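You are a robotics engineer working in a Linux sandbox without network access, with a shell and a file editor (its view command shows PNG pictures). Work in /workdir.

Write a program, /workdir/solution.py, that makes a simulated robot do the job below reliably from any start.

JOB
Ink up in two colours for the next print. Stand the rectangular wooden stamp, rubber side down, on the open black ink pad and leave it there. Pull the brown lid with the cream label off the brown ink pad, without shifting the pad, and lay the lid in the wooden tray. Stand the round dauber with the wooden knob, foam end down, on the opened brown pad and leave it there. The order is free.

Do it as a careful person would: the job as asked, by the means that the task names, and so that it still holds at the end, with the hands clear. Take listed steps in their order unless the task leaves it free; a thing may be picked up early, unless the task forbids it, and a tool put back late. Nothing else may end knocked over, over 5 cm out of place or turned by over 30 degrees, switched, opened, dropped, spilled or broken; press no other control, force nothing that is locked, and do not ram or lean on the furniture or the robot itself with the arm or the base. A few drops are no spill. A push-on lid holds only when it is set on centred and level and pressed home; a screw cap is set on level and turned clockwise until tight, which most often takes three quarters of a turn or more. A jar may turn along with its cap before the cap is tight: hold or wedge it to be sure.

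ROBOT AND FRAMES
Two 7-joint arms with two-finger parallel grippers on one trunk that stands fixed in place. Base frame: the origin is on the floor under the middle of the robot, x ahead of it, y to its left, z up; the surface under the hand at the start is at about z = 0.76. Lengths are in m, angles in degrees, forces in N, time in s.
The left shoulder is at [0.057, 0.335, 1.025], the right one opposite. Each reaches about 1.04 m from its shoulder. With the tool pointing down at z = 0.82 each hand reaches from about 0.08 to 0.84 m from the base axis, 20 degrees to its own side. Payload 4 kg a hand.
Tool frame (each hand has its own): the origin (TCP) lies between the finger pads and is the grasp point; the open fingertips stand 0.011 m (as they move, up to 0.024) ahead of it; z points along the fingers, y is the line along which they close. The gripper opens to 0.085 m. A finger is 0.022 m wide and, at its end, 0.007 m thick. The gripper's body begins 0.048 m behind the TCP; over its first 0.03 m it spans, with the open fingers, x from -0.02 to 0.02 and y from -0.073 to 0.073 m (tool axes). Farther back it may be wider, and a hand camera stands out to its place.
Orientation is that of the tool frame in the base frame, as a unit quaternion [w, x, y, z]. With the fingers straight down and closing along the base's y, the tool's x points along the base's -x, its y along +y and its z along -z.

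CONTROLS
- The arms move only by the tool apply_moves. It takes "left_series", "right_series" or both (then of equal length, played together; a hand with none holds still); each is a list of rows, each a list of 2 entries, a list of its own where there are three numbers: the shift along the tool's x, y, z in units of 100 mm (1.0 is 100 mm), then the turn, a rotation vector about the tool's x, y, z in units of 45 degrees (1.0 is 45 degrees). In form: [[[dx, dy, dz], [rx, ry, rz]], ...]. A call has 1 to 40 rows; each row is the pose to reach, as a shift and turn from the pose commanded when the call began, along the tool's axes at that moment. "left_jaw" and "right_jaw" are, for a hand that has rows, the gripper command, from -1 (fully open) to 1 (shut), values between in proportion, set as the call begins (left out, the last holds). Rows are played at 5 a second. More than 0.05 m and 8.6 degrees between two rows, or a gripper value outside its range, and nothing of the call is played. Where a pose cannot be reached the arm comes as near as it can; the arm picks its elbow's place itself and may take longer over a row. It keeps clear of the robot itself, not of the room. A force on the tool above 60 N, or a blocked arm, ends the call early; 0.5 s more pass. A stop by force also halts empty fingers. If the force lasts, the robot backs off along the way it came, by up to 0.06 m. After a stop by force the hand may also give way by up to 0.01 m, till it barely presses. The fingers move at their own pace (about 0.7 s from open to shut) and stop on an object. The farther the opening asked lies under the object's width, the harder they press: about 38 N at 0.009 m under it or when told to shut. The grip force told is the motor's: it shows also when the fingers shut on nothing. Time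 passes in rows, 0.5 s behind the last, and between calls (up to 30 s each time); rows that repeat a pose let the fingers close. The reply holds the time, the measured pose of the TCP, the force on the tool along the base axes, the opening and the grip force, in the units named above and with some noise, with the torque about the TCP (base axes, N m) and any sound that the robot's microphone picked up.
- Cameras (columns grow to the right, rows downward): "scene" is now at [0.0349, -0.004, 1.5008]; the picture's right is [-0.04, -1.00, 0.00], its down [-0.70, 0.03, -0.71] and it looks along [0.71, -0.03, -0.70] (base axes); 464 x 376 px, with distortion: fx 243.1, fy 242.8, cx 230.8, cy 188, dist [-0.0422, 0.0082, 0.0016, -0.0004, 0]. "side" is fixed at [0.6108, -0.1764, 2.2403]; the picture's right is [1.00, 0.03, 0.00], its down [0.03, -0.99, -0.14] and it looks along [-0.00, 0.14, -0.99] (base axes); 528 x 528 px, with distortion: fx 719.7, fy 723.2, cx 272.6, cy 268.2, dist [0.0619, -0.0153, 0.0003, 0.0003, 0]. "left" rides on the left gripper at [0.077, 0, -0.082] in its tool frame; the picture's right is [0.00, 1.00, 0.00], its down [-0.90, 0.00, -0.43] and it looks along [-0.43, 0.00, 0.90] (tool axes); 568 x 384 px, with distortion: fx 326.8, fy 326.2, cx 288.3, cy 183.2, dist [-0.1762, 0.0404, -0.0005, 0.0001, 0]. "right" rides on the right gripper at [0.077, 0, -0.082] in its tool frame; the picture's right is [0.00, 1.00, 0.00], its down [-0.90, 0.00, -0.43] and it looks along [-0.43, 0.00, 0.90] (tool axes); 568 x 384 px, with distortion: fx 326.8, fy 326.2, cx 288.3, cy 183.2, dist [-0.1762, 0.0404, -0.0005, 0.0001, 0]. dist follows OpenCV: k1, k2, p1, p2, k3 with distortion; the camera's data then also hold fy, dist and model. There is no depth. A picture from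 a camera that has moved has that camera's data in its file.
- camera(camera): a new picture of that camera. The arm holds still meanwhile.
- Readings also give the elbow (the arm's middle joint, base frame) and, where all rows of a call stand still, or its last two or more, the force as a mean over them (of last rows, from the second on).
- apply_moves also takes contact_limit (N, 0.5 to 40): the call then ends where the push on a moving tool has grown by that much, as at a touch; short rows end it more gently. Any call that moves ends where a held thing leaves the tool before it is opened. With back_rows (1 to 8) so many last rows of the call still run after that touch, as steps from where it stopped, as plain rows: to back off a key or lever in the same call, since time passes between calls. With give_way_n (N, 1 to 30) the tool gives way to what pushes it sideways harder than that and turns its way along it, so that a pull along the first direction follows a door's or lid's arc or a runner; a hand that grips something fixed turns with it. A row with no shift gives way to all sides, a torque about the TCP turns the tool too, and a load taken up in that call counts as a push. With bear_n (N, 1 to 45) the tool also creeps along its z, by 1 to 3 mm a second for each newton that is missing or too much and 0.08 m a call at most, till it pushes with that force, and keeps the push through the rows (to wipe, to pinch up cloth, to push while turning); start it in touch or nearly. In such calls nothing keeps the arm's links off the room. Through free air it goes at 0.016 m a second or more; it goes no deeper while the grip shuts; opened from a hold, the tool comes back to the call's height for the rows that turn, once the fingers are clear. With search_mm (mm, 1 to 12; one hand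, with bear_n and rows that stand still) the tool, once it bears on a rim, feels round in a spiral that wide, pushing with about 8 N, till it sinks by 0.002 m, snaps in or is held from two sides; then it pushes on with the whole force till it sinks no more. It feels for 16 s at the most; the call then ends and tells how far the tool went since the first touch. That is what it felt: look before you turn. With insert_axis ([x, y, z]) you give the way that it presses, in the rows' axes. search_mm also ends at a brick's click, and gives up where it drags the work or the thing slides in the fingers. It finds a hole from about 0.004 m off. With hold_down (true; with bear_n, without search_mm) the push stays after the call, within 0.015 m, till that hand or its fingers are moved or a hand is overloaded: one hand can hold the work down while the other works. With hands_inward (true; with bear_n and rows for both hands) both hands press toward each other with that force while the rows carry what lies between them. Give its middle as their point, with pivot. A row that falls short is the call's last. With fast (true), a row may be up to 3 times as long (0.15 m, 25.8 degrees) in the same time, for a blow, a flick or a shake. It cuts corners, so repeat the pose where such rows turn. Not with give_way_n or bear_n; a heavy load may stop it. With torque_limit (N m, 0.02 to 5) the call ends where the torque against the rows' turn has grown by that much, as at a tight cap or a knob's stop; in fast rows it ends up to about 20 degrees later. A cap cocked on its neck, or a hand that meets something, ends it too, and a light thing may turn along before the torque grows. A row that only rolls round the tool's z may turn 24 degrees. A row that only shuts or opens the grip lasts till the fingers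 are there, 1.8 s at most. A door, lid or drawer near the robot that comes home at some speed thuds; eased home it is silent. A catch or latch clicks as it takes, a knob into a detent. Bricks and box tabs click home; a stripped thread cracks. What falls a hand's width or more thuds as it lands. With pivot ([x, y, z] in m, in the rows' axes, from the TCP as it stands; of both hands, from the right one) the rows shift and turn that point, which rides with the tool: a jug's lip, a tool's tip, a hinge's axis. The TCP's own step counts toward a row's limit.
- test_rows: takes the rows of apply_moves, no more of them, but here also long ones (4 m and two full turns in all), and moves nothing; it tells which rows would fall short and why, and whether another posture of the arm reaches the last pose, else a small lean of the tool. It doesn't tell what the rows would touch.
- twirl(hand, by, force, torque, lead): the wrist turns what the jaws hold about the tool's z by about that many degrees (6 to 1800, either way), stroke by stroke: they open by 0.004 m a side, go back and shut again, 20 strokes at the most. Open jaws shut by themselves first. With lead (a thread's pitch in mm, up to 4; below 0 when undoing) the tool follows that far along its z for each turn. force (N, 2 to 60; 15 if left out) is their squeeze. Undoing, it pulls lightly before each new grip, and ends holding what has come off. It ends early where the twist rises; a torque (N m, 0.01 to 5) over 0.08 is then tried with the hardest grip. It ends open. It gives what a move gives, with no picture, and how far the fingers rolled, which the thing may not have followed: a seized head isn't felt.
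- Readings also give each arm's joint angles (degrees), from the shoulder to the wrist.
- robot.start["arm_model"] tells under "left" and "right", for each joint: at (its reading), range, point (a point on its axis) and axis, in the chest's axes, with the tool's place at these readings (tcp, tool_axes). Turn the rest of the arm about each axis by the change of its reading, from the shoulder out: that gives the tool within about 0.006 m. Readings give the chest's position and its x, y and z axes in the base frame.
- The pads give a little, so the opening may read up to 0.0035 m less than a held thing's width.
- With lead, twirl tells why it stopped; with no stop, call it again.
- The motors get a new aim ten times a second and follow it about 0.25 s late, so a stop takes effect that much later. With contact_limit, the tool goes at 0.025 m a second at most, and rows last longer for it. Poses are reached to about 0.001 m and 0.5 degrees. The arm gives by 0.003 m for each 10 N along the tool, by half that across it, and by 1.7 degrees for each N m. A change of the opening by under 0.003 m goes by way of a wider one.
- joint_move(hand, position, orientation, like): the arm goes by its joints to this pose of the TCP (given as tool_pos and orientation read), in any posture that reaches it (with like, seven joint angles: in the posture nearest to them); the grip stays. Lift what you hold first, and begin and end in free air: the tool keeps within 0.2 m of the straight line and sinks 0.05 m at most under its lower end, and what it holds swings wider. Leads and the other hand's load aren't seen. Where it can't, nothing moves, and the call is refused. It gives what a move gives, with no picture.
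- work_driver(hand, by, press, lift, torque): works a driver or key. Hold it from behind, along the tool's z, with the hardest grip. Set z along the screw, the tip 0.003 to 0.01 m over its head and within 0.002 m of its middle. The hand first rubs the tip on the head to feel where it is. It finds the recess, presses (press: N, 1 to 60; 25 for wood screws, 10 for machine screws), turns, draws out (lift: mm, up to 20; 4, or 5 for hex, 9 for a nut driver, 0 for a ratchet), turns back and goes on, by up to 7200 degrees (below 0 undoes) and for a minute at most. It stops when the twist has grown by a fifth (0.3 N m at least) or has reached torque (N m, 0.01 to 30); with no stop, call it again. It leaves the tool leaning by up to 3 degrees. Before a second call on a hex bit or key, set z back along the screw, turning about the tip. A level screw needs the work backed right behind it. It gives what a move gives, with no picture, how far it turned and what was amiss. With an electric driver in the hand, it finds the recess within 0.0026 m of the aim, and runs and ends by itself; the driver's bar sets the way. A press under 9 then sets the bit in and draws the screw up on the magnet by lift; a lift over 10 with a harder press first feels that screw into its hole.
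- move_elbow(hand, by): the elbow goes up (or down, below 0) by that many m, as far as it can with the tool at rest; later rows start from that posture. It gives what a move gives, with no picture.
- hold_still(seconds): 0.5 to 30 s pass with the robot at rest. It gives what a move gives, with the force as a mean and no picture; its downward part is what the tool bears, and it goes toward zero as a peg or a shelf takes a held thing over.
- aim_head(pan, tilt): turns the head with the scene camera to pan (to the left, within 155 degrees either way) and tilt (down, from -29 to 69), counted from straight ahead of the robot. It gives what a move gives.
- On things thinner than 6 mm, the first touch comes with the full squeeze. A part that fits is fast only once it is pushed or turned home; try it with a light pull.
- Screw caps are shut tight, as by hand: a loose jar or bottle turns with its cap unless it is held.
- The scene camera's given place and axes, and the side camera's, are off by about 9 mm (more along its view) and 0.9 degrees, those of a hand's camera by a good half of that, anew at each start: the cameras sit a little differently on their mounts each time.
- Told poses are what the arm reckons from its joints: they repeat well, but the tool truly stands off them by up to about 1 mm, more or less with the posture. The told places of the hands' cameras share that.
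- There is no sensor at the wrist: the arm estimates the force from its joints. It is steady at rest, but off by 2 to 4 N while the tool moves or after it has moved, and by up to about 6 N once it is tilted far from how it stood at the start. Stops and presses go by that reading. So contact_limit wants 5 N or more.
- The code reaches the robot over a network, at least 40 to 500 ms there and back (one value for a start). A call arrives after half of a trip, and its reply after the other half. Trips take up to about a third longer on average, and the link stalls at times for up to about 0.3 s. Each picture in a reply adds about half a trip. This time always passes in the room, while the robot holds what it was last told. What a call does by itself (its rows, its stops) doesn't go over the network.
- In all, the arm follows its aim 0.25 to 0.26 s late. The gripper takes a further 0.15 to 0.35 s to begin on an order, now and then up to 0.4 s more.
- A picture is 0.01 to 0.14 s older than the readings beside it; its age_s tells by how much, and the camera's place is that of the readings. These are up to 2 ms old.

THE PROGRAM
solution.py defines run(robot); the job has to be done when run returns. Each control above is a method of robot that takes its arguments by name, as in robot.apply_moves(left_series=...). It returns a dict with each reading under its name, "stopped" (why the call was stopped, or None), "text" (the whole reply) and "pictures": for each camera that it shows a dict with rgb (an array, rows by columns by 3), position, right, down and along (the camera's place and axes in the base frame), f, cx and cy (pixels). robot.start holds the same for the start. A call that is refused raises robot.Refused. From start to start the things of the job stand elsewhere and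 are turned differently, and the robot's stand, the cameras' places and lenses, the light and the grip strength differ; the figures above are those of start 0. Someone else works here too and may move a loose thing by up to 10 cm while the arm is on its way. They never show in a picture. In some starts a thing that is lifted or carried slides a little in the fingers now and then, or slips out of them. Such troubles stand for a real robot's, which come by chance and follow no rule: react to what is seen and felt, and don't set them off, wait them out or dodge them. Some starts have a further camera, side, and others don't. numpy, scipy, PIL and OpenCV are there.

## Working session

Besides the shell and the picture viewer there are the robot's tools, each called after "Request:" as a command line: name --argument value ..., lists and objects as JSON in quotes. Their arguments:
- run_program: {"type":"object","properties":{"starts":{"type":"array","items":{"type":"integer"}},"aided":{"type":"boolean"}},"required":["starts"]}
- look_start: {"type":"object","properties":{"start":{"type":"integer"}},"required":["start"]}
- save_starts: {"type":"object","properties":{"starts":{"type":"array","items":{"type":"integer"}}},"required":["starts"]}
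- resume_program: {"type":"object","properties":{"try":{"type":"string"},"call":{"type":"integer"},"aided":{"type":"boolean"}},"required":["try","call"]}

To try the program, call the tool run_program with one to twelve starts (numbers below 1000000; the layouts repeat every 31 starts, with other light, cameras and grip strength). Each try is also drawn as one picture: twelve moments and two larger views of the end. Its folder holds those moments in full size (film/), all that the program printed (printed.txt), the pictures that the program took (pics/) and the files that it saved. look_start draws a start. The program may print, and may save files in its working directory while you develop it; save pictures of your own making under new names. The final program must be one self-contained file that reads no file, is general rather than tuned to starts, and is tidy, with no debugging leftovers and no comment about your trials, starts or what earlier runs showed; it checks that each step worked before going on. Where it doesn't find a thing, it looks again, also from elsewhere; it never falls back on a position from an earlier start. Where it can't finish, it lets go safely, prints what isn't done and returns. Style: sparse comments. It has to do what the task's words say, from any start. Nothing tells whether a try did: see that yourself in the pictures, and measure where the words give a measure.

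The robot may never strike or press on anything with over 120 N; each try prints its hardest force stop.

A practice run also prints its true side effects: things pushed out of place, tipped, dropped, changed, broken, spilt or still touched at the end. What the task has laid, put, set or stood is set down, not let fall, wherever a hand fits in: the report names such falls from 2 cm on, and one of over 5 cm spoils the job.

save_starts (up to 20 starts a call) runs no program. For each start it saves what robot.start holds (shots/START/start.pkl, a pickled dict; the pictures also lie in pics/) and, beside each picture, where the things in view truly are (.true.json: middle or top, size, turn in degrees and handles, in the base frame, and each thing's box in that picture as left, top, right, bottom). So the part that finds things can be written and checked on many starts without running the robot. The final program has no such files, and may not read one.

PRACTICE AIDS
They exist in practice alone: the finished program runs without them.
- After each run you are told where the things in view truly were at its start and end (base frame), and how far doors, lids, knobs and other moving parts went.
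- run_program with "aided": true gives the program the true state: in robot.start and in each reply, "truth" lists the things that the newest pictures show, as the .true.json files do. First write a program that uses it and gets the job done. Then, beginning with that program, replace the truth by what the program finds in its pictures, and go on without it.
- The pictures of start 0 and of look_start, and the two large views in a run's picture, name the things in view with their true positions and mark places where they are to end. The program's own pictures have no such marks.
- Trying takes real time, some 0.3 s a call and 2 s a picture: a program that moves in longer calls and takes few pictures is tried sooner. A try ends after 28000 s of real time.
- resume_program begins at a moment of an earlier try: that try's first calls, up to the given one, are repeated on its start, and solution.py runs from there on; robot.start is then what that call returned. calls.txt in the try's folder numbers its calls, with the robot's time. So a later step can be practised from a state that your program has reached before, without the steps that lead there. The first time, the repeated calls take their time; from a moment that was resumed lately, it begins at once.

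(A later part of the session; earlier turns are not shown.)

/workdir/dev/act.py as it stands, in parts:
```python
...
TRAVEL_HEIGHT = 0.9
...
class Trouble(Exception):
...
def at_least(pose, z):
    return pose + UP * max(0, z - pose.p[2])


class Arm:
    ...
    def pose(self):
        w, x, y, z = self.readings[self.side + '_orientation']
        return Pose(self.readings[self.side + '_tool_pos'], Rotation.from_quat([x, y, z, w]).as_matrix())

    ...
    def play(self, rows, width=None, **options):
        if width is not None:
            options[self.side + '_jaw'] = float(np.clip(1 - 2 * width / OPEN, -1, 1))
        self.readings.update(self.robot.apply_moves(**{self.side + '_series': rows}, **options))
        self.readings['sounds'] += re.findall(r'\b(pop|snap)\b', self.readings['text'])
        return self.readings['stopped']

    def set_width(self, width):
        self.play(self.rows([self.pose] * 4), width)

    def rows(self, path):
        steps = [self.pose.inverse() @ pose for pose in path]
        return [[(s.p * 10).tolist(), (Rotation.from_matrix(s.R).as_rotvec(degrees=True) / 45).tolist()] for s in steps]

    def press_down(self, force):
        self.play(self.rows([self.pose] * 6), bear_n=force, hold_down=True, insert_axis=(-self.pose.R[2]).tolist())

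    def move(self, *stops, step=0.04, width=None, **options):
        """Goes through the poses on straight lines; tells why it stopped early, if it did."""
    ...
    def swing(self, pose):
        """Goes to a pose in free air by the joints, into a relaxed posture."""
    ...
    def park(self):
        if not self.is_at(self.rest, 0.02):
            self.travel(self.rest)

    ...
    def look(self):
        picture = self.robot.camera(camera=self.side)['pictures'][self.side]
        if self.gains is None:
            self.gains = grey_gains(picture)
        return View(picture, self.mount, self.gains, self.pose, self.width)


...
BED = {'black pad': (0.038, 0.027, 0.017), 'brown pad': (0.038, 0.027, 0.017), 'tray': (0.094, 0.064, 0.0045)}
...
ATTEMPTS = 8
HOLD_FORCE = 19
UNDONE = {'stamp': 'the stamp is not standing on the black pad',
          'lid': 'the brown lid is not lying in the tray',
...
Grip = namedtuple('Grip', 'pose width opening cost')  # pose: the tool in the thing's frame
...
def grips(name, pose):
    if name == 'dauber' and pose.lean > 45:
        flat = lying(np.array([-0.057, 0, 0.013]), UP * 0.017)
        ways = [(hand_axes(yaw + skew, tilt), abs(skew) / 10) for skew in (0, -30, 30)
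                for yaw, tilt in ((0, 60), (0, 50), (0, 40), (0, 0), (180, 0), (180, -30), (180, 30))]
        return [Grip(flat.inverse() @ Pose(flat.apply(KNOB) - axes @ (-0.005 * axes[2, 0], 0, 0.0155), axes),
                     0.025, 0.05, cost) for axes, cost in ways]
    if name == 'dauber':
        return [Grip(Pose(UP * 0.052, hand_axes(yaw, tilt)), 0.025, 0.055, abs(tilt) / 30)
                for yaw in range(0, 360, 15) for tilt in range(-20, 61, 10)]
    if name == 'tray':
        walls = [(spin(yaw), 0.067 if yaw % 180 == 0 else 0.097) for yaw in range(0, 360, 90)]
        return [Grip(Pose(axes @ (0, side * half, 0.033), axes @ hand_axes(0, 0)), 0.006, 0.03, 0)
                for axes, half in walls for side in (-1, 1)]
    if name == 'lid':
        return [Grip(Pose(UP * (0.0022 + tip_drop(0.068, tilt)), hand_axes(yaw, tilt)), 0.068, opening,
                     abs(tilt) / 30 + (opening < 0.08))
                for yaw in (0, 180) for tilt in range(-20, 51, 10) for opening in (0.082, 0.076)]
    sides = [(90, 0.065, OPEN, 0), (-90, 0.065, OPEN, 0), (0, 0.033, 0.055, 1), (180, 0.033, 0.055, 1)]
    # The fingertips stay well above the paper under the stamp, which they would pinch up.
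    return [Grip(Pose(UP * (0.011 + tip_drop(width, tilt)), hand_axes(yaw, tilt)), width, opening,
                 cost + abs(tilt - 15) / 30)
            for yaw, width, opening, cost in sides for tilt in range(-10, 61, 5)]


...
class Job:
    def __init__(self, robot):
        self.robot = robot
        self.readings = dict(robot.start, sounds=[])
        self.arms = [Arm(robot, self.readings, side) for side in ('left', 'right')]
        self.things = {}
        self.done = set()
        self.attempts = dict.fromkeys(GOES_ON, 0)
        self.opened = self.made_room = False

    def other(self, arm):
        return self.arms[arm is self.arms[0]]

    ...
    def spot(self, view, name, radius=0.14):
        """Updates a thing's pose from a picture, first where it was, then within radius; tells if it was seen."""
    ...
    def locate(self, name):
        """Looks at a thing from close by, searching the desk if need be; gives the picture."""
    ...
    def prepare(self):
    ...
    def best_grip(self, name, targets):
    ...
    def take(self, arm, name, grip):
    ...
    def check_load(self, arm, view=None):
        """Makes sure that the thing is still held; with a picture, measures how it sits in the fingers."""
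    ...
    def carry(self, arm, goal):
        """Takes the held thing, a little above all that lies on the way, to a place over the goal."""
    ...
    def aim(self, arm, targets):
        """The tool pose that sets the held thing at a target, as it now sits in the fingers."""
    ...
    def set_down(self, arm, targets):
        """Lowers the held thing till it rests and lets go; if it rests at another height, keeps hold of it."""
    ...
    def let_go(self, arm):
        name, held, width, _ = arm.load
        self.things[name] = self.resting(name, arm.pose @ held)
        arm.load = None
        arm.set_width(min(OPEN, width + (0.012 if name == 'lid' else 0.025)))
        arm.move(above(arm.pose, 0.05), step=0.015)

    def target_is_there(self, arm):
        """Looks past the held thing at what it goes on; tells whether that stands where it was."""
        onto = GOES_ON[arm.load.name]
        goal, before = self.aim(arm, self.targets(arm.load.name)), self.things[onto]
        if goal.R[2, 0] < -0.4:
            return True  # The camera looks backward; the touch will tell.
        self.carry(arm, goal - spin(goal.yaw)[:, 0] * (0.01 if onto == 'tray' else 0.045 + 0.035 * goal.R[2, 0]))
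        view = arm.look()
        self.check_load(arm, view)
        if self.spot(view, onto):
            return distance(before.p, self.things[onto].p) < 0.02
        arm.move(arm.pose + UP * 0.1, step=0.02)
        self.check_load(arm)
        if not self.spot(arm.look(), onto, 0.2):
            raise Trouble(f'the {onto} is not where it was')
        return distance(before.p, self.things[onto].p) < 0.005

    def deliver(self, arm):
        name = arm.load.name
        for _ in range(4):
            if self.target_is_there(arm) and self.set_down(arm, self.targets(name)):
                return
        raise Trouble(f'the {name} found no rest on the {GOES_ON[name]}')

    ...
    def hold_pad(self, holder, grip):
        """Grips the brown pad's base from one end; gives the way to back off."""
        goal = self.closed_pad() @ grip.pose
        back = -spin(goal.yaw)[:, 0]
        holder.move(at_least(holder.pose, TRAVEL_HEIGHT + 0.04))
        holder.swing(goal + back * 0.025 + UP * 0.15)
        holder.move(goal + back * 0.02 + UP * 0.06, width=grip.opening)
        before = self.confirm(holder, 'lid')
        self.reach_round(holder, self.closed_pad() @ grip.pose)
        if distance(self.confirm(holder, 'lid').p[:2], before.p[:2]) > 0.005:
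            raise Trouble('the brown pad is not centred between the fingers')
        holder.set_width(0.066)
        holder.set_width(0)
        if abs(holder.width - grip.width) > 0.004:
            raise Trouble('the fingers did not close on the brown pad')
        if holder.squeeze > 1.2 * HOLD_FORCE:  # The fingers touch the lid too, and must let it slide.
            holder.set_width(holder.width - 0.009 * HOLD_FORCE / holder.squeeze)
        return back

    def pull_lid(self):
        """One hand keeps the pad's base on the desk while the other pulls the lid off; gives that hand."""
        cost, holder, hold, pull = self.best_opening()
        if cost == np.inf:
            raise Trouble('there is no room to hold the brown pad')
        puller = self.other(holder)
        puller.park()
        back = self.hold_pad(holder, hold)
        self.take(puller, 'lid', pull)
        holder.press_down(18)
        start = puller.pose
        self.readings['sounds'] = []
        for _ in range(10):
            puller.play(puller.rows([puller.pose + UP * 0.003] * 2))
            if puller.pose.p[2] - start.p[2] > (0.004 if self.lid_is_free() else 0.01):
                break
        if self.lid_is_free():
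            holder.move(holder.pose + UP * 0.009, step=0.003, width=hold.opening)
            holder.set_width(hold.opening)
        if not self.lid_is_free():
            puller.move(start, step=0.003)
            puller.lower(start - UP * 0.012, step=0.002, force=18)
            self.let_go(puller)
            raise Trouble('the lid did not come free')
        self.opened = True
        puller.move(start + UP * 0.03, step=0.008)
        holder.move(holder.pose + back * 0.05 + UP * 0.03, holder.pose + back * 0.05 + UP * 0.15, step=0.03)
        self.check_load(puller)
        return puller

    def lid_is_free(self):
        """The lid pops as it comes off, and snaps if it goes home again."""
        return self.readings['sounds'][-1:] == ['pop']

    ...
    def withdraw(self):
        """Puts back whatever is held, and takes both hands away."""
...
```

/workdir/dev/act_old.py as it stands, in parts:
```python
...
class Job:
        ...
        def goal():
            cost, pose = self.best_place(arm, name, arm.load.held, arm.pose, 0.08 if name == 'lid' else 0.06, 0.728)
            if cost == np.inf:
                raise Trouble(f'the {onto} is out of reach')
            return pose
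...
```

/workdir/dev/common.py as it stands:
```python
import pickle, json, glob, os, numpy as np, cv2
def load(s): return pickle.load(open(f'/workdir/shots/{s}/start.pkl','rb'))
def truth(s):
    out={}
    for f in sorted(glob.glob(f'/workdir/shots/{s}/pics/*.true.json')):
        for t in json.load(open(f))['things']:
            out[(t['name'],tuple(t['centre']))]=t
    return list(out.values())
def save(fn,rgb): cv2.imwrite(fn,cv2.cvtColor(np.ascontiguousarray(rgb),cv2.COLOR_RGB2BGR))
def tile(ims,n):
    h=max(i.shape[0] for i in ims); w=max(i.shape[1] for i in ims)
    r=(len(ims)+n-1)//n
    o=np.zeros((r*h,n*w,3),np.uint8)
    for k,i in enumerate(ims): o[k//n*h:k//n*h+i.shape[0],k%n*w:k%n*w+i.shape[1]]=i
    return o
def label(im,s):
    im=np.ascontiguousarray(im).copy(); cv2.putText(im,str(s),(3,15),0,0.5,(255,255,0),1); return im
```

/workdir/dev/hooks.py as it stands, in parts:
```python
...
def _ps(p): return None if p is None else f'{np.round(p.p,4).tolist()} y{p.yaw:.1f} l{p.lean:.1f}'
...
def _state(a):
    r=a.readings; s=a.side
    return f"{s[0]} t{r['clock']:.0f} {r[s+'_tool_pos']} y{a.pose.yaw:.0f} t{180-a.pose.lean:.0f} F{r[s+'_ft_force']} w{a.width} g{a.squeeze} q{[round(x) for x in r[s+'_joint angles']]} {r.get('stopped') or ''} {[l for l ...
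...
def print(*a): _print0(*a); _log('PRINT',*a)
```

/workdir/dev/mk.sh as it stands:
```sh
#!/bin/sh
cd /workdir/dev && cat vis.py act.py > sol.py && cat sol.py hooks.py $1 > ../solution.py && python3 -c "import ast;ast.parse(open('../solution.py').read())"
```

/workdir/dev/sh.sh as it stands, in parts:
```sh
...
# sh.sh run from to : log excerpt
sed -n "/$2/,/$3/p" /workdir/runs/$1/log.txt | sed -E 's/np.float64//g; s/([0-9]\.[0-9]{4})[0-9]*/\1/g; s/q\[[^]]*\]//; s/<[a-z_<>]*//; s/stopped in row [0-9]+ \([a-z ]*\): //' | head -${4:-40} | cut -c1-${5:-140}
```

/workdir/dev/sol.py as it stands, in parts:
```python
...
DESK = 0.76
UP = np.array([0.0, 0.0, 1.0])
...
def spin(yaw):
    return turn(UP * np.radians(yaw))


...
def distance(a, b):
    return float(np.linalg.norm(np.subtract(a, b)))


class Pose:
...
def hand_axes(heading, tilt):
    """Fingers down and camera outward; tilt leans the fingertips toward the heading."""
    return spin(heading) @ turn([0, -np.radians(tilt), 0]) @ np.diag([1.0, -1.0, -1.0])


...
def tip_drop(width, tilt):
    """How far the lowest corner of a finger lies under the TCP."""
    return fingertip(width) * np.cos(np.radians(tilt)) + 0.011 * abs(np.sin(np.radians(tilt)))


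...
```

View /workdir/dev/sheet.png

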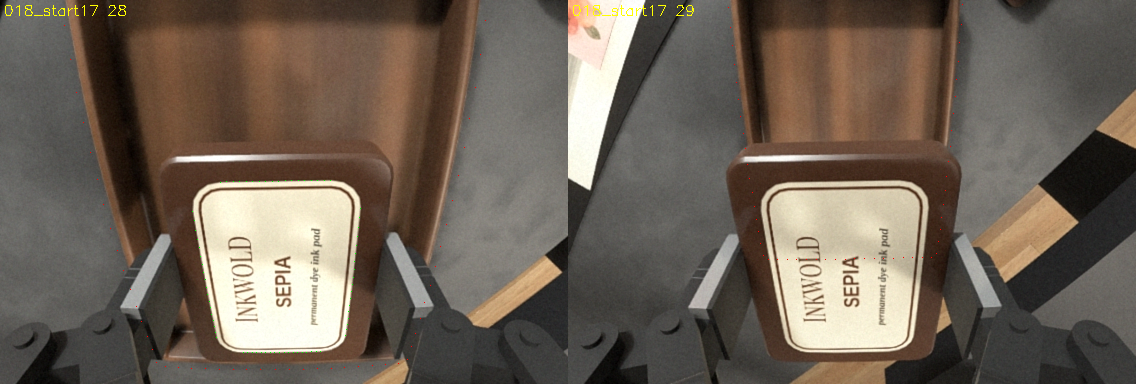

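```bash
cd /workdir/dev; python3 - <<'E'
s=open('act.py').read()
s=s.replace("""        if holder.squeeze > 1.2 * HOLD_FORCE:  # The fingers touch the lid too, and must let it slide.
            holder.set_width(holder.width - 0.009 * HOLD_FORCE / holder.squeeze)
""","""        if holder.squeeze > 1.2 * self.hold_force:  # The fingers touch the lid too, and must let it slide.
            holder.set_width(holder.width - 0.009 * self.hold_force / holder.squeeze)
""")
s=s.replace("HOLD_FORCE = 19\n","")
s=s.replace("""        self.opened = self.made_room = False
""","""        self.opened = self.made_room = False
        self.hold_force = 12
""")
s=s.replace("holder.press_down(18)","holder.press_down(2 * self.hold_force + 2)")
s=s.replace("""        for _ in range(10):
            puller.play(puller.rows([puller.pose + UP * 0.003] * 2))
            if puller.pose.p[2] - start.p[2] > (0.004 if self.lid_is_free() else 0.01):
                break
        if self.lid_is_free():
            holder.move(holder.pose + UP * 0.009, step=0.003, width=hold.opening)
""","""        for _ in range(12):
            puller.play(puller.rows([puller.pose + UP * 0.003] * 2))
            if puller.pose.p[2] - start.p[2] > 0.006:
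                break
        if self.lid_is_free():
            holder.move(holder.pose + UP * 0.012, step=0.003, width=hold.opening)
""")
s=s.replace("""            self.let_go(puller)
            raise Trouble('the lid did not come free')""","""            self.let_go(puller)
            self.hold_force = min(20, self.hold_force + 4)
            raise Trouble('the lid did not come free')""")
old=s[s.index("        self.carry(arm, goal - spin(goal.yaw)[:, 0] * (0.01"):s.index("    def deliver")]
new='''        ahead = spin(goal.yaw)[:, 0]
        far_edge = np.abs(ahead @ before.R)[:2] @ BED[onto][:2]
        self.carry(arm, goal + ahead * (far_edge - 0.055 if onto == 'tray' else -0.045 - 0.035 * goal.R[2, 0]))
        view = arm.look()
        self.check_load(arm, view)
        if self.spot(view, onto):
            return distance(before.p, self.things[onto].p) < 0.02
        arm.move(arm.pose + UP * 0.1, step=0.02)
        self.check_load(arm)
        if not self.spot(arm.look(), onto, 0.2) and onto != 'tray':
            raise Trouble(f'the {onto} is not where it was')
        return distance(before.p, self.things[onto].p) < 0.005

'''
s=s.replace(old,new)
open('act.py','w').write(s)
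E
python3 - <<'E'
import glob,re
import numpy as np
for d in sorted(glob.glob('/workdir/runs/01[5-8]_*')):
    L=open(d+'/log.txt').read().split('\n'); prev=None; ev=[]
    for i,l in enumerate(L):
        m=re.match(r'LOAD (\d+) (\w+) (\w+) \[([^]]*)\].* l(\S+) ',l)
        if m:
            p=np.array(eval(m[4]))
            first=i+1<len(L) and L[i+1].startswith('GRIP')
            if not first and prev is not None and np.linalg.norm(p-prev)>0.003: ev.append(f'{m[2]} slid {np.round((p-prev)*1000).astype(int).tolist()} l{m[5]}')
            prev=p
        if 'slipped out' in l:
            k=max(j for j in range(i) if L[j].startswith('  ')); mm=re.search(r'(\w+<\w+).* t(\d+) \[([^]]*)\] y\S+ t(\S+) .*(w\S+ g\S+)',L[k])
            nxt=next((x for x in L[i:] if x.startswith('SPOT') and ' True' in x),'')
            n=re.search(r'\[([^]]*)\] y\S+ (l\S+)',nxt)
            ev.append(f"OUT {l.split()[1]} {mm[1]} at {np.round(eval(mm[3]),3).tolist()} tilt{mm[4]} {mm[5]} -> {np.round(eval(n[1]),3).tolist()} {n[2]}")
    if ev: print(d.split('/')[-1]); print('   '+'\n   '.join(ev))
E
```

```text
015_start12
   stamp slid [1, 0, 4] l9.2
   lid slid [-3, 0, 6] l5.5
015_start24
   OUT stamp: carry<target_is_there at [0.766, 0.184, 0.822] tilt35 w0.0 g19.3 -> [0.792, 0.182, 0.762] l0.0
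   lid slid [1, 0, 3] l6.7
   lid slid [5, 0, 0] l4.0
015_start8
   lid slid [6, 0, 2] l4.8
016_start4
   dauber slid [-2, -1, 3] l2.9
   OUT dauber: carry<set_down at [0.491, -0.208, 0.864] tilt37 w0.0 g30.7 -> [0.525, -0.235, 0.777] l94.0
   OUT dauber: carry<target_is_there at [0.654, -0.218, 0.848] tilt1 w0.0 g28.0 -> [0.712, -0.289, 0.777] l94.0
   OUT dauber: carry<target_is_there at [0.579, -0.21, 0.857] tilt30 w0.0 g30.5 -> [0.558, -0.175, 0.777] l94.0
   OUT dauber: carry<set_down at [0.41, -0.031, 0.864] tilt50 w0.0 g30.5 -> [0.441, -0.043, 0.777] l94.0
017_start13
   lid slid [1, 0, 4] l5.6
   lid slid [4, 0, -1] l4.8
   dauber slid [2, 0, -4] l0.4
   dauber slid [-6, 0, 9] l5.2
017_start14
   OUT lid: carry<target_is_there at [0.478, 0.334, 0.821] tilt9 w0.0 g26.9 -> [0.481, 0.334, 0.773] l0.0
   lid slid [2, 0, 22] l4.5
   OUT lid: carry<set_down at [0.468, 0.331, 0.822] tilt9 w0.0 g26.6 -> [0.468, 0.332, 0.773] l0.0
   OUT lid: carry<target_is_there at [0.468, 0.333, 0.822] tilt9 w0.0 g24.7 -> [0.465, 0.333, 0.773] l0.0
017_start15
   OUT lid: pull_lid<place at [0.518, -0.05, 0.928] tilt60 w0.0792 g0.1 -> [0.596, -0.052, 0.769] l0.0
   lid slid [1, 0, 4] l4.7
   dauber slid [2, 0, -4] l1.3
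   dauber slid [-6, 0, 10] l4.8
017_start16
   OUT stamp: carry<target_is_there at [0.716, 0.183, 0.823] tilt20 w0.03 g2.1 -> [0.729, 0.186, 0.762] l0.0
   OUT lid: pull_lid<place at [0.416, -0.0, 0.929] tilt60 w0.0788 g0.0 -> [0.488, -0.005, 0.769] l0.0
017_start18
   OUT lid: pull_lid<place at [0.466, -0.05, 0.927] tilt60 w0.0794 g0.0 -> [0.542, -0.052, 0.773] l8.7
018_start14
   OUT stamp: carry<target_is_there at [0.752, 0.044, 0.829] tilt34 w0.0241 g2.0 -> [0.763, 0.062, 0.762] l0.0
018_start21
   dauber slid [3, 0, -4] l2.5
   dauber slid [-3, 0, 4] l2.4
018_start23
   OUT dauber: carry<target_is_there at [0.506, 0.018, 0.847] tilt2 w0.0 g28.4 -> [0.403, -0.004, 0.777] l94.0
   dauber slid [20, 0, 25] l27.1
018_start26
   OUT dauber: carry<target_is_there at [0.7, -0.187, 0.844] tilt11 w0.0 g19.8 -> [0.754, -0.254, 0.777] l94.0
   OUT dauber: carry<set_down at [0.695, -0.221, 0.865] tilt60 w0.0 g22.1 -> [0.727, -0.242, 0.777] l94.0
```

```bash
cd /workdir/dev; python3 - <<'E'
s=open('act.py').read()
old=s[s.index("    if name == 'dauber':\n        return [Grip(Pose(UP * 0.052"):s.index("    if name == 'tray':\n        walls")]
new='''    if name == 'dauber':
        by_knob = [Grip(Pose(UP * 0.052, hand_axes(yaw, tilt)), 0.025, 0.055, 5 + abs(tilt) / 30)
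                   for yaw in range(0, 360, 15) for tilt in range(-20, 61, 10)]
        by_neck = [Grip(Pose(spin(yaw) @ (-0.016, 0, height), hand_axes(yaw, tilt)), 0.018, 0.055, cost)
                   for yaw in range(0, 360, 10) for tilt, height, cost in ((60, 0.0415, 0), (50, 0.0435, 0.5))]
        return by_neck + by_knob
'''
s=s.replace(old,new)
open('act.py','w').write(s)
E
cat > x5.py <<'E'

def run(robot):
    job=Job(robot); L,R=job.arms
    job.prepare(); job.locate('dauber')
    def tr():
        t=[t for t in robot.camera(camera='right')['truth'] if t['name']=='ink dauber']
        return [(x['centre'],x['tilt']) for x in t]
    spots=[(0.55,-0.15),(0.6,-0.33)]
    for rep in range(6):
        try:
            tg=[Pose((*spots[rep%2],DESK),spin(y)) for y in range(0,360,10)]
            c,arm,grip=job.best_grip('dauber',tg); job.other(arm).park(); job.take(arm,'dauber',grip)
            print('TOOK',round(c,2),grip.width,arm.width,_state(arm)[:60],tr())
            for k in range(3):
                t2=[Pose((*spots[(rep+k+1)%2],DESK),spin(y)) for y in range(0,360,10)]
                job.carry(arm,job.aim(arm,t2)); ok=job.check_load(arm,arm.look())
                print('  ',ok,arm.width,arm.squeeze,np.round(arm.load.held.p*1000).tolist(),_ps(job.things['dauber']),tr())
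            print(' down',job.set_down(arm,tg),tr())
        except (Trouble,robot.Refused) as e:
            print('X',e,tr())
        job.withdraw(); job.locate('dauber')
E
./mk.sh x5.py
```

```text
(no output)
```

Request:
run_program --starts '[26,4]' --aided true

```text
start 26: the program crashed; ended at 345 s after 170 calls; force stops 0; side effects: dauber tipped; picture: runs/020_start26/film.png
truly, at the start (base frame, m): wooden stamp middle [0.815, 0.183, 0.776], turned -90.0 degrees; black ink pad middle [0.859, -0.009, 0.771], turned -74.0 degrees; sepia ink pad middle [0.59, 0.0, 0.768], turned 0.0 degrees; tray for finished cards middle [0.488, 0.324, 0.772], turned -92.0 degrees; ink dauber middle [0.809, -0.3, 0.795], turned 148.0 degrees; white tag middle [0.74, -0.46, 0.76], turned -96.0 degrees; ink pad lid middle [0.59, 0.0, 0.775], turned 0.0 degrees; heat tool switch middle [0.86, -0.471, 0.82], slid to 0.0 (shut 0.0, open 0.012); ink pad lid middle [0.814, -0.128, 0.766], turned -4.0 degrees; heat tool middle [0.86, -0.458, 0.788], turned -90.0 degrees; kraft backing card middle [0.735, -0.6, 0.76], turned -86.0 degrees; heat tool cord middle [0.662, -0.646, 0.765]; square acrylic block middle [0.752, -0.022, 0.77], turned -77.0 degrees; long lettering stamp middle [0.752, -0.022, 0.764], turned 103.0 degrees; pink ledger card middle [0.816, 0.183, 0.763], turned -82.0 degrees; long acrylic block middle [0.92, -0.25, 0.765], turned -6.0 degrees
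truly, at the end (base frame, m): wooden stamp middle [0.815, 0.183, 0.776], turned -90.0 degrees; black ink pad middle [0.859, -0.009, 0.771], turned -74.0 degrees; sepia ink pad middle [0.59, 0.0, 0.768], turned 0.0 degrees; tray for finished cards middle [0.488, 0.324, 0.772], turned -92.0 degrees; ink dauber middle [0.607, -0.143, 0.775], turned 95.0 degrees; ink pad lid middle [0.59, 0.0, 0.775], turned 0.0 degrees; square acrylic block middle [0.752, -0.022, 0.77], turned -77.0 degrees; long lettering stamp middle [0.752, -0.022, 0.764], turned 103.0 degrees; ink pad lid middle [0.814, -0.128, 0.766], turned -4.0 degrees; white tag middle [0.74, -0.46, 0.76], turned -96.0 degrees; long acrylic block middle [0.92, -0.25, 0.765], turned -6.0 degrees; grey pear stamp middle [0.94, -0.095, 0.765], turned -90.0 degrees; small monogram stamp middle [0.928, -0.049, 0.764], turned -106.0 degrees; grey key stamp middle [0.976, -0.106, 0.764], turned -90.0 degrees; heat tool switch middle [0.86, -0.471, 0.82], slid to 0.0 (shut 0.0, open 0.012); pink ledger card middle [0.816, 0.183, 0.763], turned -82.0 degrees
truly, parts that move: heat tool switch slides from 0 (shut) to 12 (open) mm: 0 at the start, 0 to 0 on the way, 0 at the end
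 [([0.809, -0.299, 0.795], 0)]
   True 0.0193 26.5 [-25.0, -2.0, 31.0] [0.5993, -0.329, 0.7965] y-0.3 l0.9 [([0.598, -0.33, 0.827], 1)]
   True 0.0188 26.8 [-25.0, -1.0, 31.0] [0.549, -0.1507, 0.7972] y0.1 l0.4 [([0.548, -0.152, 0.827], 2)]
   True 0.0188 27.2 [-24.0, -2.0, 31.0] [0.6003, -0.3298, 0.7965] y-0.1 l0.3 [([0.6, -0.331, 0.826], 2)]
 down True [([0.548, -0.151, 0.795], 0)]
TOOK 0.07 0.018 0.0193 r t182 [0.5379, -0.1586, 0.8015] y40 t60 F[1.5, -1.5, -0.3]  [([0.548, -0.15, 0.795], 0)]
   True 0.0193 27.1 [-26.0, -1.0, 32.0] [0.5498, -0.1507, 0.7965] y-0.2 l0.0 [([0.55, -0.152, 0.828], 2)]
   True 0.0193 26.8 [-25.0, -1.0, 31.0] [0.5994, -0.3295, 0.797] y-39.9 l0.4 [([0.599, -0.331, 0.827], 2)]
   True 0.0193 26.8 [-24.0, -1.0, 31.0] [0.5504, -0.1492, 0.7964] y-40.2 l0.8 [([0.55, -0.151, 0.826], 2)]
 down True [([0.598, -0.332, 0.795], 0)]
TOOK 0.07 0.018 0.0193 r t243 [0.5847, -0.3333, 0.8019] y9 t60 F[0.0, 1.1, -0.8] w0 [([0.598, -0.331, 0.795], 0)]
   True 0.0193 27.2 [-24.0, -1.0, 32.0] [0.6002, -0.33, 0.7968] y-9.6 l1.1 [([0.599, -0.331, 0.827], 1)]
   True 0.0193 27.4 [-24.0, -0.0, 32.0] [0.5518, -0.1508, 0.7958] y29.8 l0.4 [([0.551, -0.152, 0.826], 2)]
   True 0.0193 26.4 [-24.0, -0.0, 32.0] [0.5995, -0.3287, 0.7965] y-9.8 l0.7 [([0.599, -0.33, 0.826], 3)]
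 down True [([0.548, -0.152, 0.795], 0)]
TOOK 0.07 0.018 0.0196 r t303 [0.5383, -0.1601, 0.8021] y40 t60 F[1.5, 0.2, 0.1] w0 [([0.548, -0.152, 0.795], 0)]
   True 0.0196 27.0 [-25.0, 0.0, 31.0] [0.5498, -0.1502, 0.7985] y-0.2 l1.4 [([0.549, -0.151, 0.829], 1)]
   True 0.0196 27.0 [-25.0, -1.0, 31.0] [0.6007, -0.3287, 0.797] y-40.1 l0.1 [([0.6, -0.33, 0.826], 2)]
X the dauber slipped out of the fingers [([0.607, -0.143, 0.775], 95)]
Traceback (most recent call last):
  File "solution.py", line 1278, in run
    c,arm,grip=job.best_grip('dauber',tg); job.other(arm).park(); job.take(arm,'dauber',grip)
                                                                  ~~~~~~~~^^^^^^^^^^^^^^^^^^^
  File "solution.py", line 1240, in _new
    out=old(self,*a,**k); after(self,out,*a,**k); return out
  File "solution.py", line 935, in take
    arm.travel(above(self.things[name] @ grip.pose, 0.055), grip.opening)
    ^^^^^^^^^^
AttributeError: 'NoneType' object has no attribute 'travel'

start 4: the program crashed; ended at 229 s after 134 calls; force stops 0; side effects: dauber tipped; picture: runs/020_start4/film.png
truly, at the start (base frame, m): wooden stamp middle [0.765, 0.183, 0.776], turned -90.0 degrees; black ink pad middle [0.809, -0.009, 0.771], turned -74.0 degrees; sepia ink pad middle [0.54, 0.0, 0.768], turned 0.0 degrees; tray for finished cards middle [0.495, 0.215, 0.772], turned -25.0 degrees; ink dauber middle [0.473, -0.197, 0.795], turned 10.0 degrees; ink pad lid middle [0.54, 0.0, 0.775], turned 0.0 degrees; pink ledger card middle [0.766, 0.183, 0.763], turned -82.0 degrees; square acrylic block middle [0.702, -0.022, 0.77], turned -77.0 degrees; long lettering stamp middle [0.702, -0.022, 0.764], turned 103.0 degrees; scrap paper sheet middle [0.806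, 0.222, 0.763], its own corners [[0.672, 0.369, 0.763], [0.715, 0.046, 0.763], [0.939, 0.076, 0.763], [0.896, 0.399, 0.763]], 100% lying open; ink pad lid middle [0.764, -0.128, 0.766], turned -4.0 degrees; white tag middle [0.69, -0.46, 0.76], turned -96.0 degrees
truly, at the end (base frame, m): wooden stamp middle [0.765, 0.183, 0.776], turned -90.0 degrees; black ink pad middle [0.809, -0.009, 0.771], turned -74.0 degrees; sepia ink pad middle [0.54, 0.0, 0.768], turned 0.0 degrees; tray for finished cards middle [0.495, 0.215, 0.772], turned -25.0 degrees; ink dauber middle [0.614, -0.193, 0.775], turned -65.0 degrees; ink pad lid middle [0.54, 0.0, 0.775], turned 0.0 degrees; ink pad lid middle [0.764, -0.128, 0.766], turned -4.0 degrees; square acrylic block middle [0.702, -0.022, 0.77], turned -77.0 degrees; long lettering stamp middle [0.702, -0.022, 0.764], turned 103.0 degrees; white tag middle [0.69, -0.46, 0.76], turned -96.0 degrees; long acrylic block middle [0.87, -0.25, 0.765], turned -6.0 degrees; grey pear stamp middle [0.89, -0.095, 0.765], turned -90.0 degrees; small monogram stamp middle [0.878, -0.049, 0.764], turned -106.0 degrees; heat tool switch middle [0.81, -0.471, 0.82], slid to 0.0 (shut 0.0, open 0.012); heat tool middle [0.81, -0.458, 0.788], turned -90.0 degrees; grey key stamp middle [0.926, -0.106, 0.764], turned -90.0 degrees
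truly, parts that move: heat tool switch slides from 0 (shut) to 12 (open) mm: 0 at the start, 0 to 0 on the way, 0 at the end
TOOK 0.25 0.018 0.0189 r t94 [0.4598, -0.192, 0.802] y-19 t60 F[3.0, 1.5, 0.1] w0.0 [([0.473, -0.196, 0.795], 0)]
X the hand was held up while carrying the dauber [([0.532, -0.255, 0.828], 0)]
TOOK 0.21 0.018 0.0189 r t134 [0.4613, -0.1939, 0.802] y-20 t60 F[4.1, -0.9, 1.9] w [([0.475, -0.198, 0.795], 0)]
   True 0.0189 37.1 [-26.0, -1.0, 31.0] [0.5502, -0.1498, 0.7979] y19.9 l1.0 [([0.551, -0.15, 0.828], 0)]
   True 0.0189 37.7 [-26.0, -1.0, 30.0] [0.5999, -0.3293, 0.7971] y20.2 l1.5 [([0.602, -0.33, 0.827], 3)]
   True 0.0189 37.9 [-25.0, -1.0, 29.0] [0.5492, -0.1494, 0.7961] y20.0 l0.1 [([0.551, -0.15, 0.826], 2)]
X the dauber slipped out of the fingers [([0.594, -0.234, 0.795], 0)]
TOOK 0.05 0.018 0.0189 r t172 [0.5801, -0.2356, 0.802] y10 t60 F[1.5, 0.5, 3.1] w0. [([0.594, -0.233, 0.795], 0)]
   True 0.0189 38.2 [-26.0, -1.0, 32.0] [0.6009, -0.3299, 0.7987] y-10.0 l1.5 [([0.601, -0.33, 0.83], 0)]
X the dauber slipped out of the fingers [([0.56, -0.065, 0.775], 95)]
TOOK 4.31 0.025 0.0253 r t202 [0.5304, -0.0775, 0.7845] y20 t60 F[1.2, 1.0, 3.8] w0 [([0.561, -0.066, 0.775], 95)]
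   True 0.025 38.3 [24.0, 1.0, 64.0] [0.5465, -0.1534, 0.7959] y-159.6 l0.9 [([0.547, -0.154, 0.83], 6)]
   True 0.025 37.6 [23.0, 2.0, 64.0] [0.5977, -0.3315, 0.796] y-179.8 l1.0 [([0.598, -0.331, 0.831], 6)]
X the dauber slipped out of the fingers [([0.614, -0.193, 0.775], 95)]
Traceback (most recent call last):
  File "solution.py", line 1278, in run
    c,arm,grip=job.best_grip('dauber',tg); job.other(arm).park(); job.take(arm,'dauber',grip)
                                                                  ~~~~~~~~^^^^^^^^^^^^^^^^^^^
  File "solution.py", line 1240, in _new
    out=old(self,*a,**k); after(self,out,*a,**k); return out
  File "solution.py", line 935, in take
    arm.travel(above(self.things[name] @ grip.pose, 0.055), grip.opening)
    ^^^^^^^^^^
AttributeError: 'NoneType' object has no attribute 'travel'
```

```bash
cd /workdir/dev; for s in 26 4; do grep -B2 -E "PRINT X" ../runs/020_start$s/log.txt | sed -E 's/np.float64//g; s/([0-9]\.[0-9]{4})[0-9]*/\1/g; s/<[a-z_<>]*//' | cut -c1-330; done; n=$(grep -m2 -E "^LOAD" ../runs/020_start26/log.txt | cut -d' ' -f2 | tr '\n' ','); python3 rp.py 2 0.8 020_start26:${n%,}
```

```text
  carry r t317 [0.5879, -0.3296, 0.8342] y-0 t57 F[-2.4, 0.0, -0.9] w0.0196 g26.9 q[-10, 48, -13, 140, -3, -65, 10]  
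  carry r t320 [0.5367, -0.1506, 0.8331] y-0 t57 F[-1.0, 0.5, -2.7] w0.0 g2.1 q[22, 50, -23, 138, -42, -73, 10]  
PRINT X the dauber slipped out of the fingers [([0.607, -0.143, 0.775], 95)]
  carry r t96 [0.4595, -0.192, 0.8341] y-19 t60 F[4.6, 0.6, -0.2] w0.0189 g38.0 q[51, 50, -8, 139, -73, -68, -7]  
  carry r t99 [0.5175, -0.2531, 0.8345] y-11 t60 F[2.6, 1.2, -0.7] w0.0189 g38.2 q[-8, 78, -63, 145, -44, -118, 32]  ['right hand out of reach, approached as far as the arm can: row 5 (row 5: joint 4, 6 at its end (1 is at the shoulder); short by 0.021 m and 2.0 degrees)']
PRINT X the hand was held up while carrying the dauber [([0.532, -0.255, 0.828], 0)]
--
  carry r t146 [0.5359, -0.1506, 0.8327] y0 t61 F[2.1, 0.0, 0.7] w0.0182 g37.8 q[42, 50, 2, 139, -37, -67, -8]  
  carry r t149 [0.5796, -0.3116, 0.8311] y0 t61 F[3.2, -0.3, -0.7] w0.0 g29.4 q[14, 52, 12, 143, 0, -75, -11] stopped in row 10 (right hand): the held thing left the tool; the commanded pose is now the measured one 
PRINT X the dauber slipped out of the fingers [([0.594, -0.234, 0.795], 0)]
--
  carry r t176 [0.5864, -0.3311, 0.8369] y-0 t60 F[3.9, -0.8, 0.0] w0.0189 g37.1 q[10, 50, 14, 142, 5, -72, -12]  
  carry r t179 [0.5442, -0.1801, 0.8347] y-0 t59 F[0.7, -0.5, 0.1] w0.0 g30.3 q[38, 48, 5, 141, -30, -64, -9] stopped in row 9 (right hand): the held thing left the tool; the commanded pose is now the measured one 
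PRINT X the dauber slipped out of the fingers [([0.56, -0.065, 0.775], 95)]
--
  carry r t214 [0.6081, -0.3299, 0.8639] y-0 t29 F[1.0, -1.1, -2.6] w0.025 g37.4 q[-1, 67, -2, 33, 1, 109, -1]  
  carry r t216 [0.5606, -0.147, 0.8646] y20 t29 F[0.3, -0.6, -2.2] w0.0 g22.1 q[17, 64, -6, 40, 3, 105, -1] stopped in row 10 (right hand): the held thing left the tool; the commanded pose is now the measured one 
PRINT X the dauber slipped out of the fingers [([0.614, -0.193, 0.775], 95)]
```

View /workdir/dev/sheet.png

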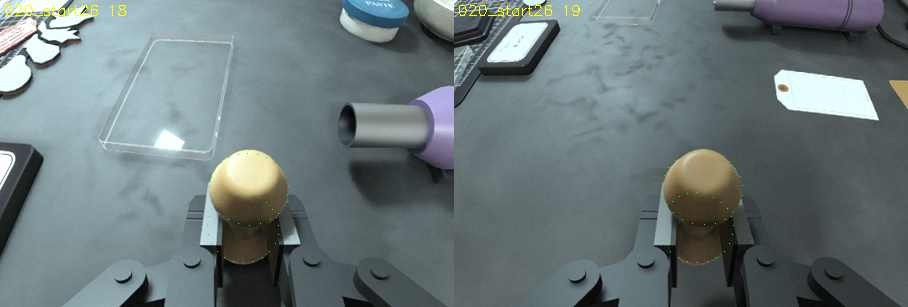

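```bash
cd /workdir/dev; python3 - <<'E'
s=open('act.py').read()
old=s[s.index("        by_knob = [Grip"):s.index("    if name == 'tray':\n        walls")]
new='''        return [Grip(Pose(UP * (0.042 + tip_drop(0.025, tilt) * 0.9), hand_axes(yaw, tilt)), 0.025, 0.055, abs(tilt) / 30)
                for yaw in range(0, 360, 15) for tilt in range(-20, 41, 10)]
'''
s=s.replace(old,new)
open('act.py','w').write(s)
E
cat > x6.py <<'E'

def run(robot):
    job=Job(robot); L,R=job.arms
    for arm in job.arms:
        arm.move(at_least(arm.pose, TRAVEL_HEIGHT + 0.05)); arm.swing(arm.rest)
    for path in ([Pose((0.6,-0.2,0.9),hand_axes(10,0))],
                 [Pose((0.6,-0.2,0.9),hand_axes(10,-40)),Pose((0.6,-0.2,0.8),hand_axes(10,-40)),Pose((0.55,0,0.85),hand_axes(10,50))],
                 [Pose((0.6,-0.2,0.9),hand_axes(100,0)),Pose((0.6,-0.2,0.9),hand_axes(190,0)),Pose((0.6,-0.2,0.9),hand_axes(250,0))],
                 [Pose((0.4,-0.25,0.8),hand_axes(0,60))],
                 [Pose((0.4,0.42,0.95),hand_axes(90,20))]):
        t=time.time()
        try:
            r=robot.test_rows(right_series=R.rows(path)); print(round(time.time()-t,2),{k:v for k,v in r.items() if k!='pictures'})
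        except robot.Refused as e: print('REF',e)
E
./mk.sh x6.py
```

```text
(no output)
```

Request:
run_program --starts '[4]' --aided true

```text
start 4: the program ran to its end; ended at 16 s after 9 calls; force stops 0; side effects: none; picture: runs/021_start4/film.png
truly, at the start (base frame, m): wooden stamp middle [0.765, 0.183, 0.776], turned -90.0 degrees; black ink pad middle [0.809, -0.009, 0.771], turned -74.0 degrees; sepia ink pad middle [0.54, 0.0, 0.768], turned 0.0 degrees; tray for finished cards middle [0.495, 0.215, 0.772], turned -25.0 degrees; ink dauber middle [0.473, -0.197, 0.795], turned 10.0 degrees; ink pad lid middle [0.54, 0.0, 0.775], turned 0.0 degrees; pink ledger card middle [0.766, 0.183, 0.763], turned -82.0 degrees; square acrylic block middle [0.702, -0.022, 0.77], turned -77.0 degrees; long lettering stamp middle [0.702, -0.022, 0.764], turned 103.0 degrees; scrap paper sheet middle [0.806, 0.222, 0.763], its own corners [[0.672, 0.369, 0.763], [0.715, 0.046, 0.763], [0.939, 0.076, 0.763], [0.896, 0.399, 0.763]], 100% lying open; ink pad lid middle [0.764, -0.128, 0.766], turned -4.0 degrees; white tag middle [0.69, -0.46, 0.76], turned -96.0 degrees
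truly, at the end (base frame, m): wooden stamp middle [0.765, 0.183, 0.776], turned -90.0 degrees; black ink pad middle [0.809, -0.009, 0.771], turned -74.0 degrees; sepia ink pad middle [0.54, 0.0, 0.768], turned 0.0 degrees; tray for finished cards middle [0.495, 0.215, 0.772], turned -25.0 degrees; ink dauber middle [0.473, -0.197, 0.795], turned 10.0 degrees; white tag middle [0.69, -0.46, 0.76], turned -96.0 degrees; heat tool cord middle [0.612, -0.646, 0.765]; kraft backing card middle [0.685, -0.6, 0.76], turned -86.0 degrees; heat tool switch middle [0.81, -0.471, 0.82], slid to 0.0 (shut 0.0, open 0.012); heat tool middle [0.81, -0.458, 0.788], turned -90.0 degrees
truly, parts that move: heat tool switch slides from 0 (shut) to 12 (open) mm: 0 at the start, 0 to 0 on the way, 0 at the end
 0.763], [0.842, -0.667, 0.792]], 'top_z': 0.805}, {'name': 'kraft backing card', 'centre': [0.685, -0.6, 0.76], 'size': [0.1, 0.07, 0.0], 'yaw': -86.0, 'tilt': 0, 'foot_top_z': [0.76, 0.76]}, {'name': 'heat tool switch', 'centre': [0.81, -0.471, 0.82], 'moves': 'slides', 'axis': [0.0, 1.0, 0.0], 'now': 0.0, 'shut_open': [0.0, 0.012]}, {'name': 'heat tool', 'centre': [0.81, -0.458, 0.788], 'size': [0.204, 0.052, 0.056], 'yaw': -90.0, 'tilt': 0, 'foot_top_z': [0.76, 0.816]}]}
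0.5 {'stopped': None, 'text': 'right hand would fall short: row 1 (row 1: joint 4 at its end (1 is at the shoulder); short by 0.027 m and 3.0 degrees; no clear posture reaches the last pose from here; it does with the tool turned by [11.0, -10.0, -4.0] degrees about the base axes)', 'right hand would fall short': 'row 1 (row 1: joint 4 at its end (1 is at the shoulder); short by 0.027 m and 3.0 degrees; no clear posture reaches the last pose from here; it does with the tool turned by [11.0, -10.0, -4.0] degrees about the base axes)', 'truth': [{'name': 'wooden stamp', 'centre': [0.765, 0.183, 0.776], 'size': [0.066, 0.034, 0.025], 'yaw': -90.0, 'tilt': 0, 'foot_top_z': [0.763, 0.788]}, {'name': 'black ink pad', 'centre': [0.809, -0.009, 0.771], 'size': [0.092, 0.069, 0.017], 'yaw': -74.0, 'tilt': 0, 'foot_top_z': [0.762, 0.779]}, {'name': 'sepia ink pad', 'centre': [0.54, 0.0, 0.768], 'size': [0.092, 0.069, 0.017], 'yaw': 0.0, 'tilt': 0, 'foot_top_z': [0.76, 0.777]}, {'name': 'tray for finished cards', 'centre': [0.495, 0.215, 0.772], 'size': [0.2, 0.14, 0.025], 'yaw': -25.0, 'tilt': 0, 'foot_top_z': [0.76, 0.785]}, {'name': 'ink dauber', 'centre': [0.473, -0.197, 0.795], 'size': [0.034, 0.034, 0.07], 'yaw': 10.0, 'tilt': 0, 'foot_top_z': [0.76, 0.83]}, {'name': 'white tag', 'centre': [0.69, -0.46, 0.76], 'size': [0.1, 0.055, 0.0], 'yaw': -96.0, 'tilt': 0, 'foot_top_z': [0.76, 0.76]}, {'name': 'heat tool cord', 'centre': [0.612, -0.646, 0.765], 'corners': [[0.81, -0.56, 0.79], [0.456, -0.512, 0.763], [0.426, -0.66, 0.763], [0.842, -0.667, 0.792]], 'top_z': 0.805}, {'name': 'kraft backing card', 'centre': [0.685, -0.6, 0.76], 'size': [0.1, 0.07, 0.0], 'yaw': -86.0, 'tilt': 0, 'foot_top_z': [0.76, 0.76]}, {'name': 'heat tool switch', 'centre': [0.81, -0.471, 0.82], 'moves':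 'slides', 'axis': [0.0, 1.0, 0.0], 'now': 0.0, 'shut_open': [0.0, 0.012]}, {'name': 'heat tool', 'centre': [0.81, -0.458, 0.788], 'size': [0.204, 0.052, 0.056], 'yaw': -90.0, 'tilt': 0, 'foot_top_z': [0.76, 0.816]}]}
```

```bash
cd /workdir/dev; sed -E "s/'truth'.*//" ../runs/021_start4/printed.txt | cut -c1-420; cat ../runs/021_start4/calls.txt; python3 - <<'E'
import pickle,pprint
s=pickle.load(open('/workdir/shots/16/start.pkl','rb'))
pprint.pprint(s['arm_model'],width=200,compact=True)
E
```

```text
0.36 {'stopped': None, 'text': 'every row is in reach', 'every row is in reach': '', 
0.31 {'stopped': None, 'text': 'right hand would fall short: row 1, 2 (row 1: joint 6 at its end (1 is at the shoulder); short by 0.038 m and 9.0 degrees; another posture of the arm reaches the last pose)', 'right hand would fall short': 'row 1, 2 (row 1: joint 6 at its end (1 is at the shoulder); short by 0.038 m and 9.0 degrees; another posture of the arm reaches the last pose)', 
0.19 {'stopped': None, 'text': 'every row is in reach', 'every row is in reach': '', 
0.24 {'stopped': None, 'text': 'right hand would fall short: row 1 (row 1: joint 4 at its end (1 is at the shoulder); short by 0.157 m and 22.0 degrees; no clear posture reaches the last pose from here; it does with the tool turned by [-11.0, -21.0, -18.0] degrees about the base axes)', 'right hand would fall short': 'row 1 (row 1: joint 4 at its end (1 is at the shoulder); short by 0.157 m and 22.0 degrees; no clear
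0.5 {'stopped': None, 'text': 'right hand would fall short: row 1 (row 1: joint 4 at its end (1 is at the shoulder); short by 0.027 m and 3.0 degrees; no clear posture reaches the last pose from here; it does with the tool turned by [11.0, -10.0, -4.0] degrees about the base axes)', 'right hand would fall short': 'row 1 (row 1: joint 4 at its end (1 is at the shoulder); short by 0.027 m and 3.0 degrees; no clear post
1 1.0 s apply_moves
2 7.9 s joint_move
3 8.9 s apply_moves
4 15.9 s joint_move
5 15.9 s test_rows
6 16.0 s test_rows
7 16.1 s test_rows
8 16.1 s test_rows
9 16.2 s test_rows
{'left': {'at': [-5.98, 27.32, -38.49, 76.44, 16.81, 81.84, 148.33],
          'axis': [[0.0, 0.0, -1.0], [-0.1042, 0.9946, 0.0], [0.4565, 0.0478, 0.8884], [0.4684, 0.836, -0.2857], [0.8424, -0.5201, -0.1409], [0.5254, 0.8508, 0.0006], [0.0013, -0.0001, -1.0]],
          'point': [[0.06, 0.33, -0.1284], [0.0594, 0.3353, 0.0], [0.1548, 0.3517, 0.1869], [0.2479, 0.3565, 0.3756], [0.4205, 0.2427, 0.3481], [0.5096, 0.1875, 0.3332], [0.5097, 0.1873, 0.1657]],
          'range': [[-175.0, 175.0], [-126.0, 126.0], [-175.0, 175.0], [2.0, 145.0], [-175.0, 175.0], [-117.0, 117.0], [-175.0, 175.0]],
          'slides': [False, False, False, False, False, False, False],
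          'tcp': [0.5099, 0.1873, 0.0237],
          'tool_axes': [[-1.0, 0.0004, -0.0013], [0.0004, 1.0, -0.0001], [0.0013, -0.0001, -1.0]]},
 'right': {'at': [-26.44, 32.04, -65.63, 83.03, 29.11, 83.38, 140.88],
           'axis': [[0.0, 0.0, 1.0], [0.4453, 0.8954, 0.0], [-0.475, 0.2362, -0.8477], [-0.5077, 0.7133, 0.4833], [-0.7711, -0.6263, 0.1144], [-0.6305, 0.7762, -0.0001], [-0.0007, -0.0005, 1.0]],
           'point': [[0.06, -0.33, -0.1284], [0.0576, -0.3348, 0.0], [0.1547, -0.3902, 0.1783], [0.2514, -0.4354, 0.3597], [0.4089, -0.3003, 0.339], [0.4905, -0.2338, 0.3269],
                     [0.4905, -0.2336, 0.1594]],
           'range': [[-175.0, 175.0], [-126.0, 126.0], [-175.0, 175.0], [2.0, 145.0], [-175.0, 175.0], [-117.0, 117.0], [-175.0, 175.0]],
           'slides': [False, False, False, False, False, False, False],
           'tcp': [0.4906, -0.2335, 0.0174],
           'tool_axes': [[-1.0, 0.0006, -0.0007], [0.0006, 1.0, 0.0005], [0.0007, 0.0005, -1.0]]}}
```

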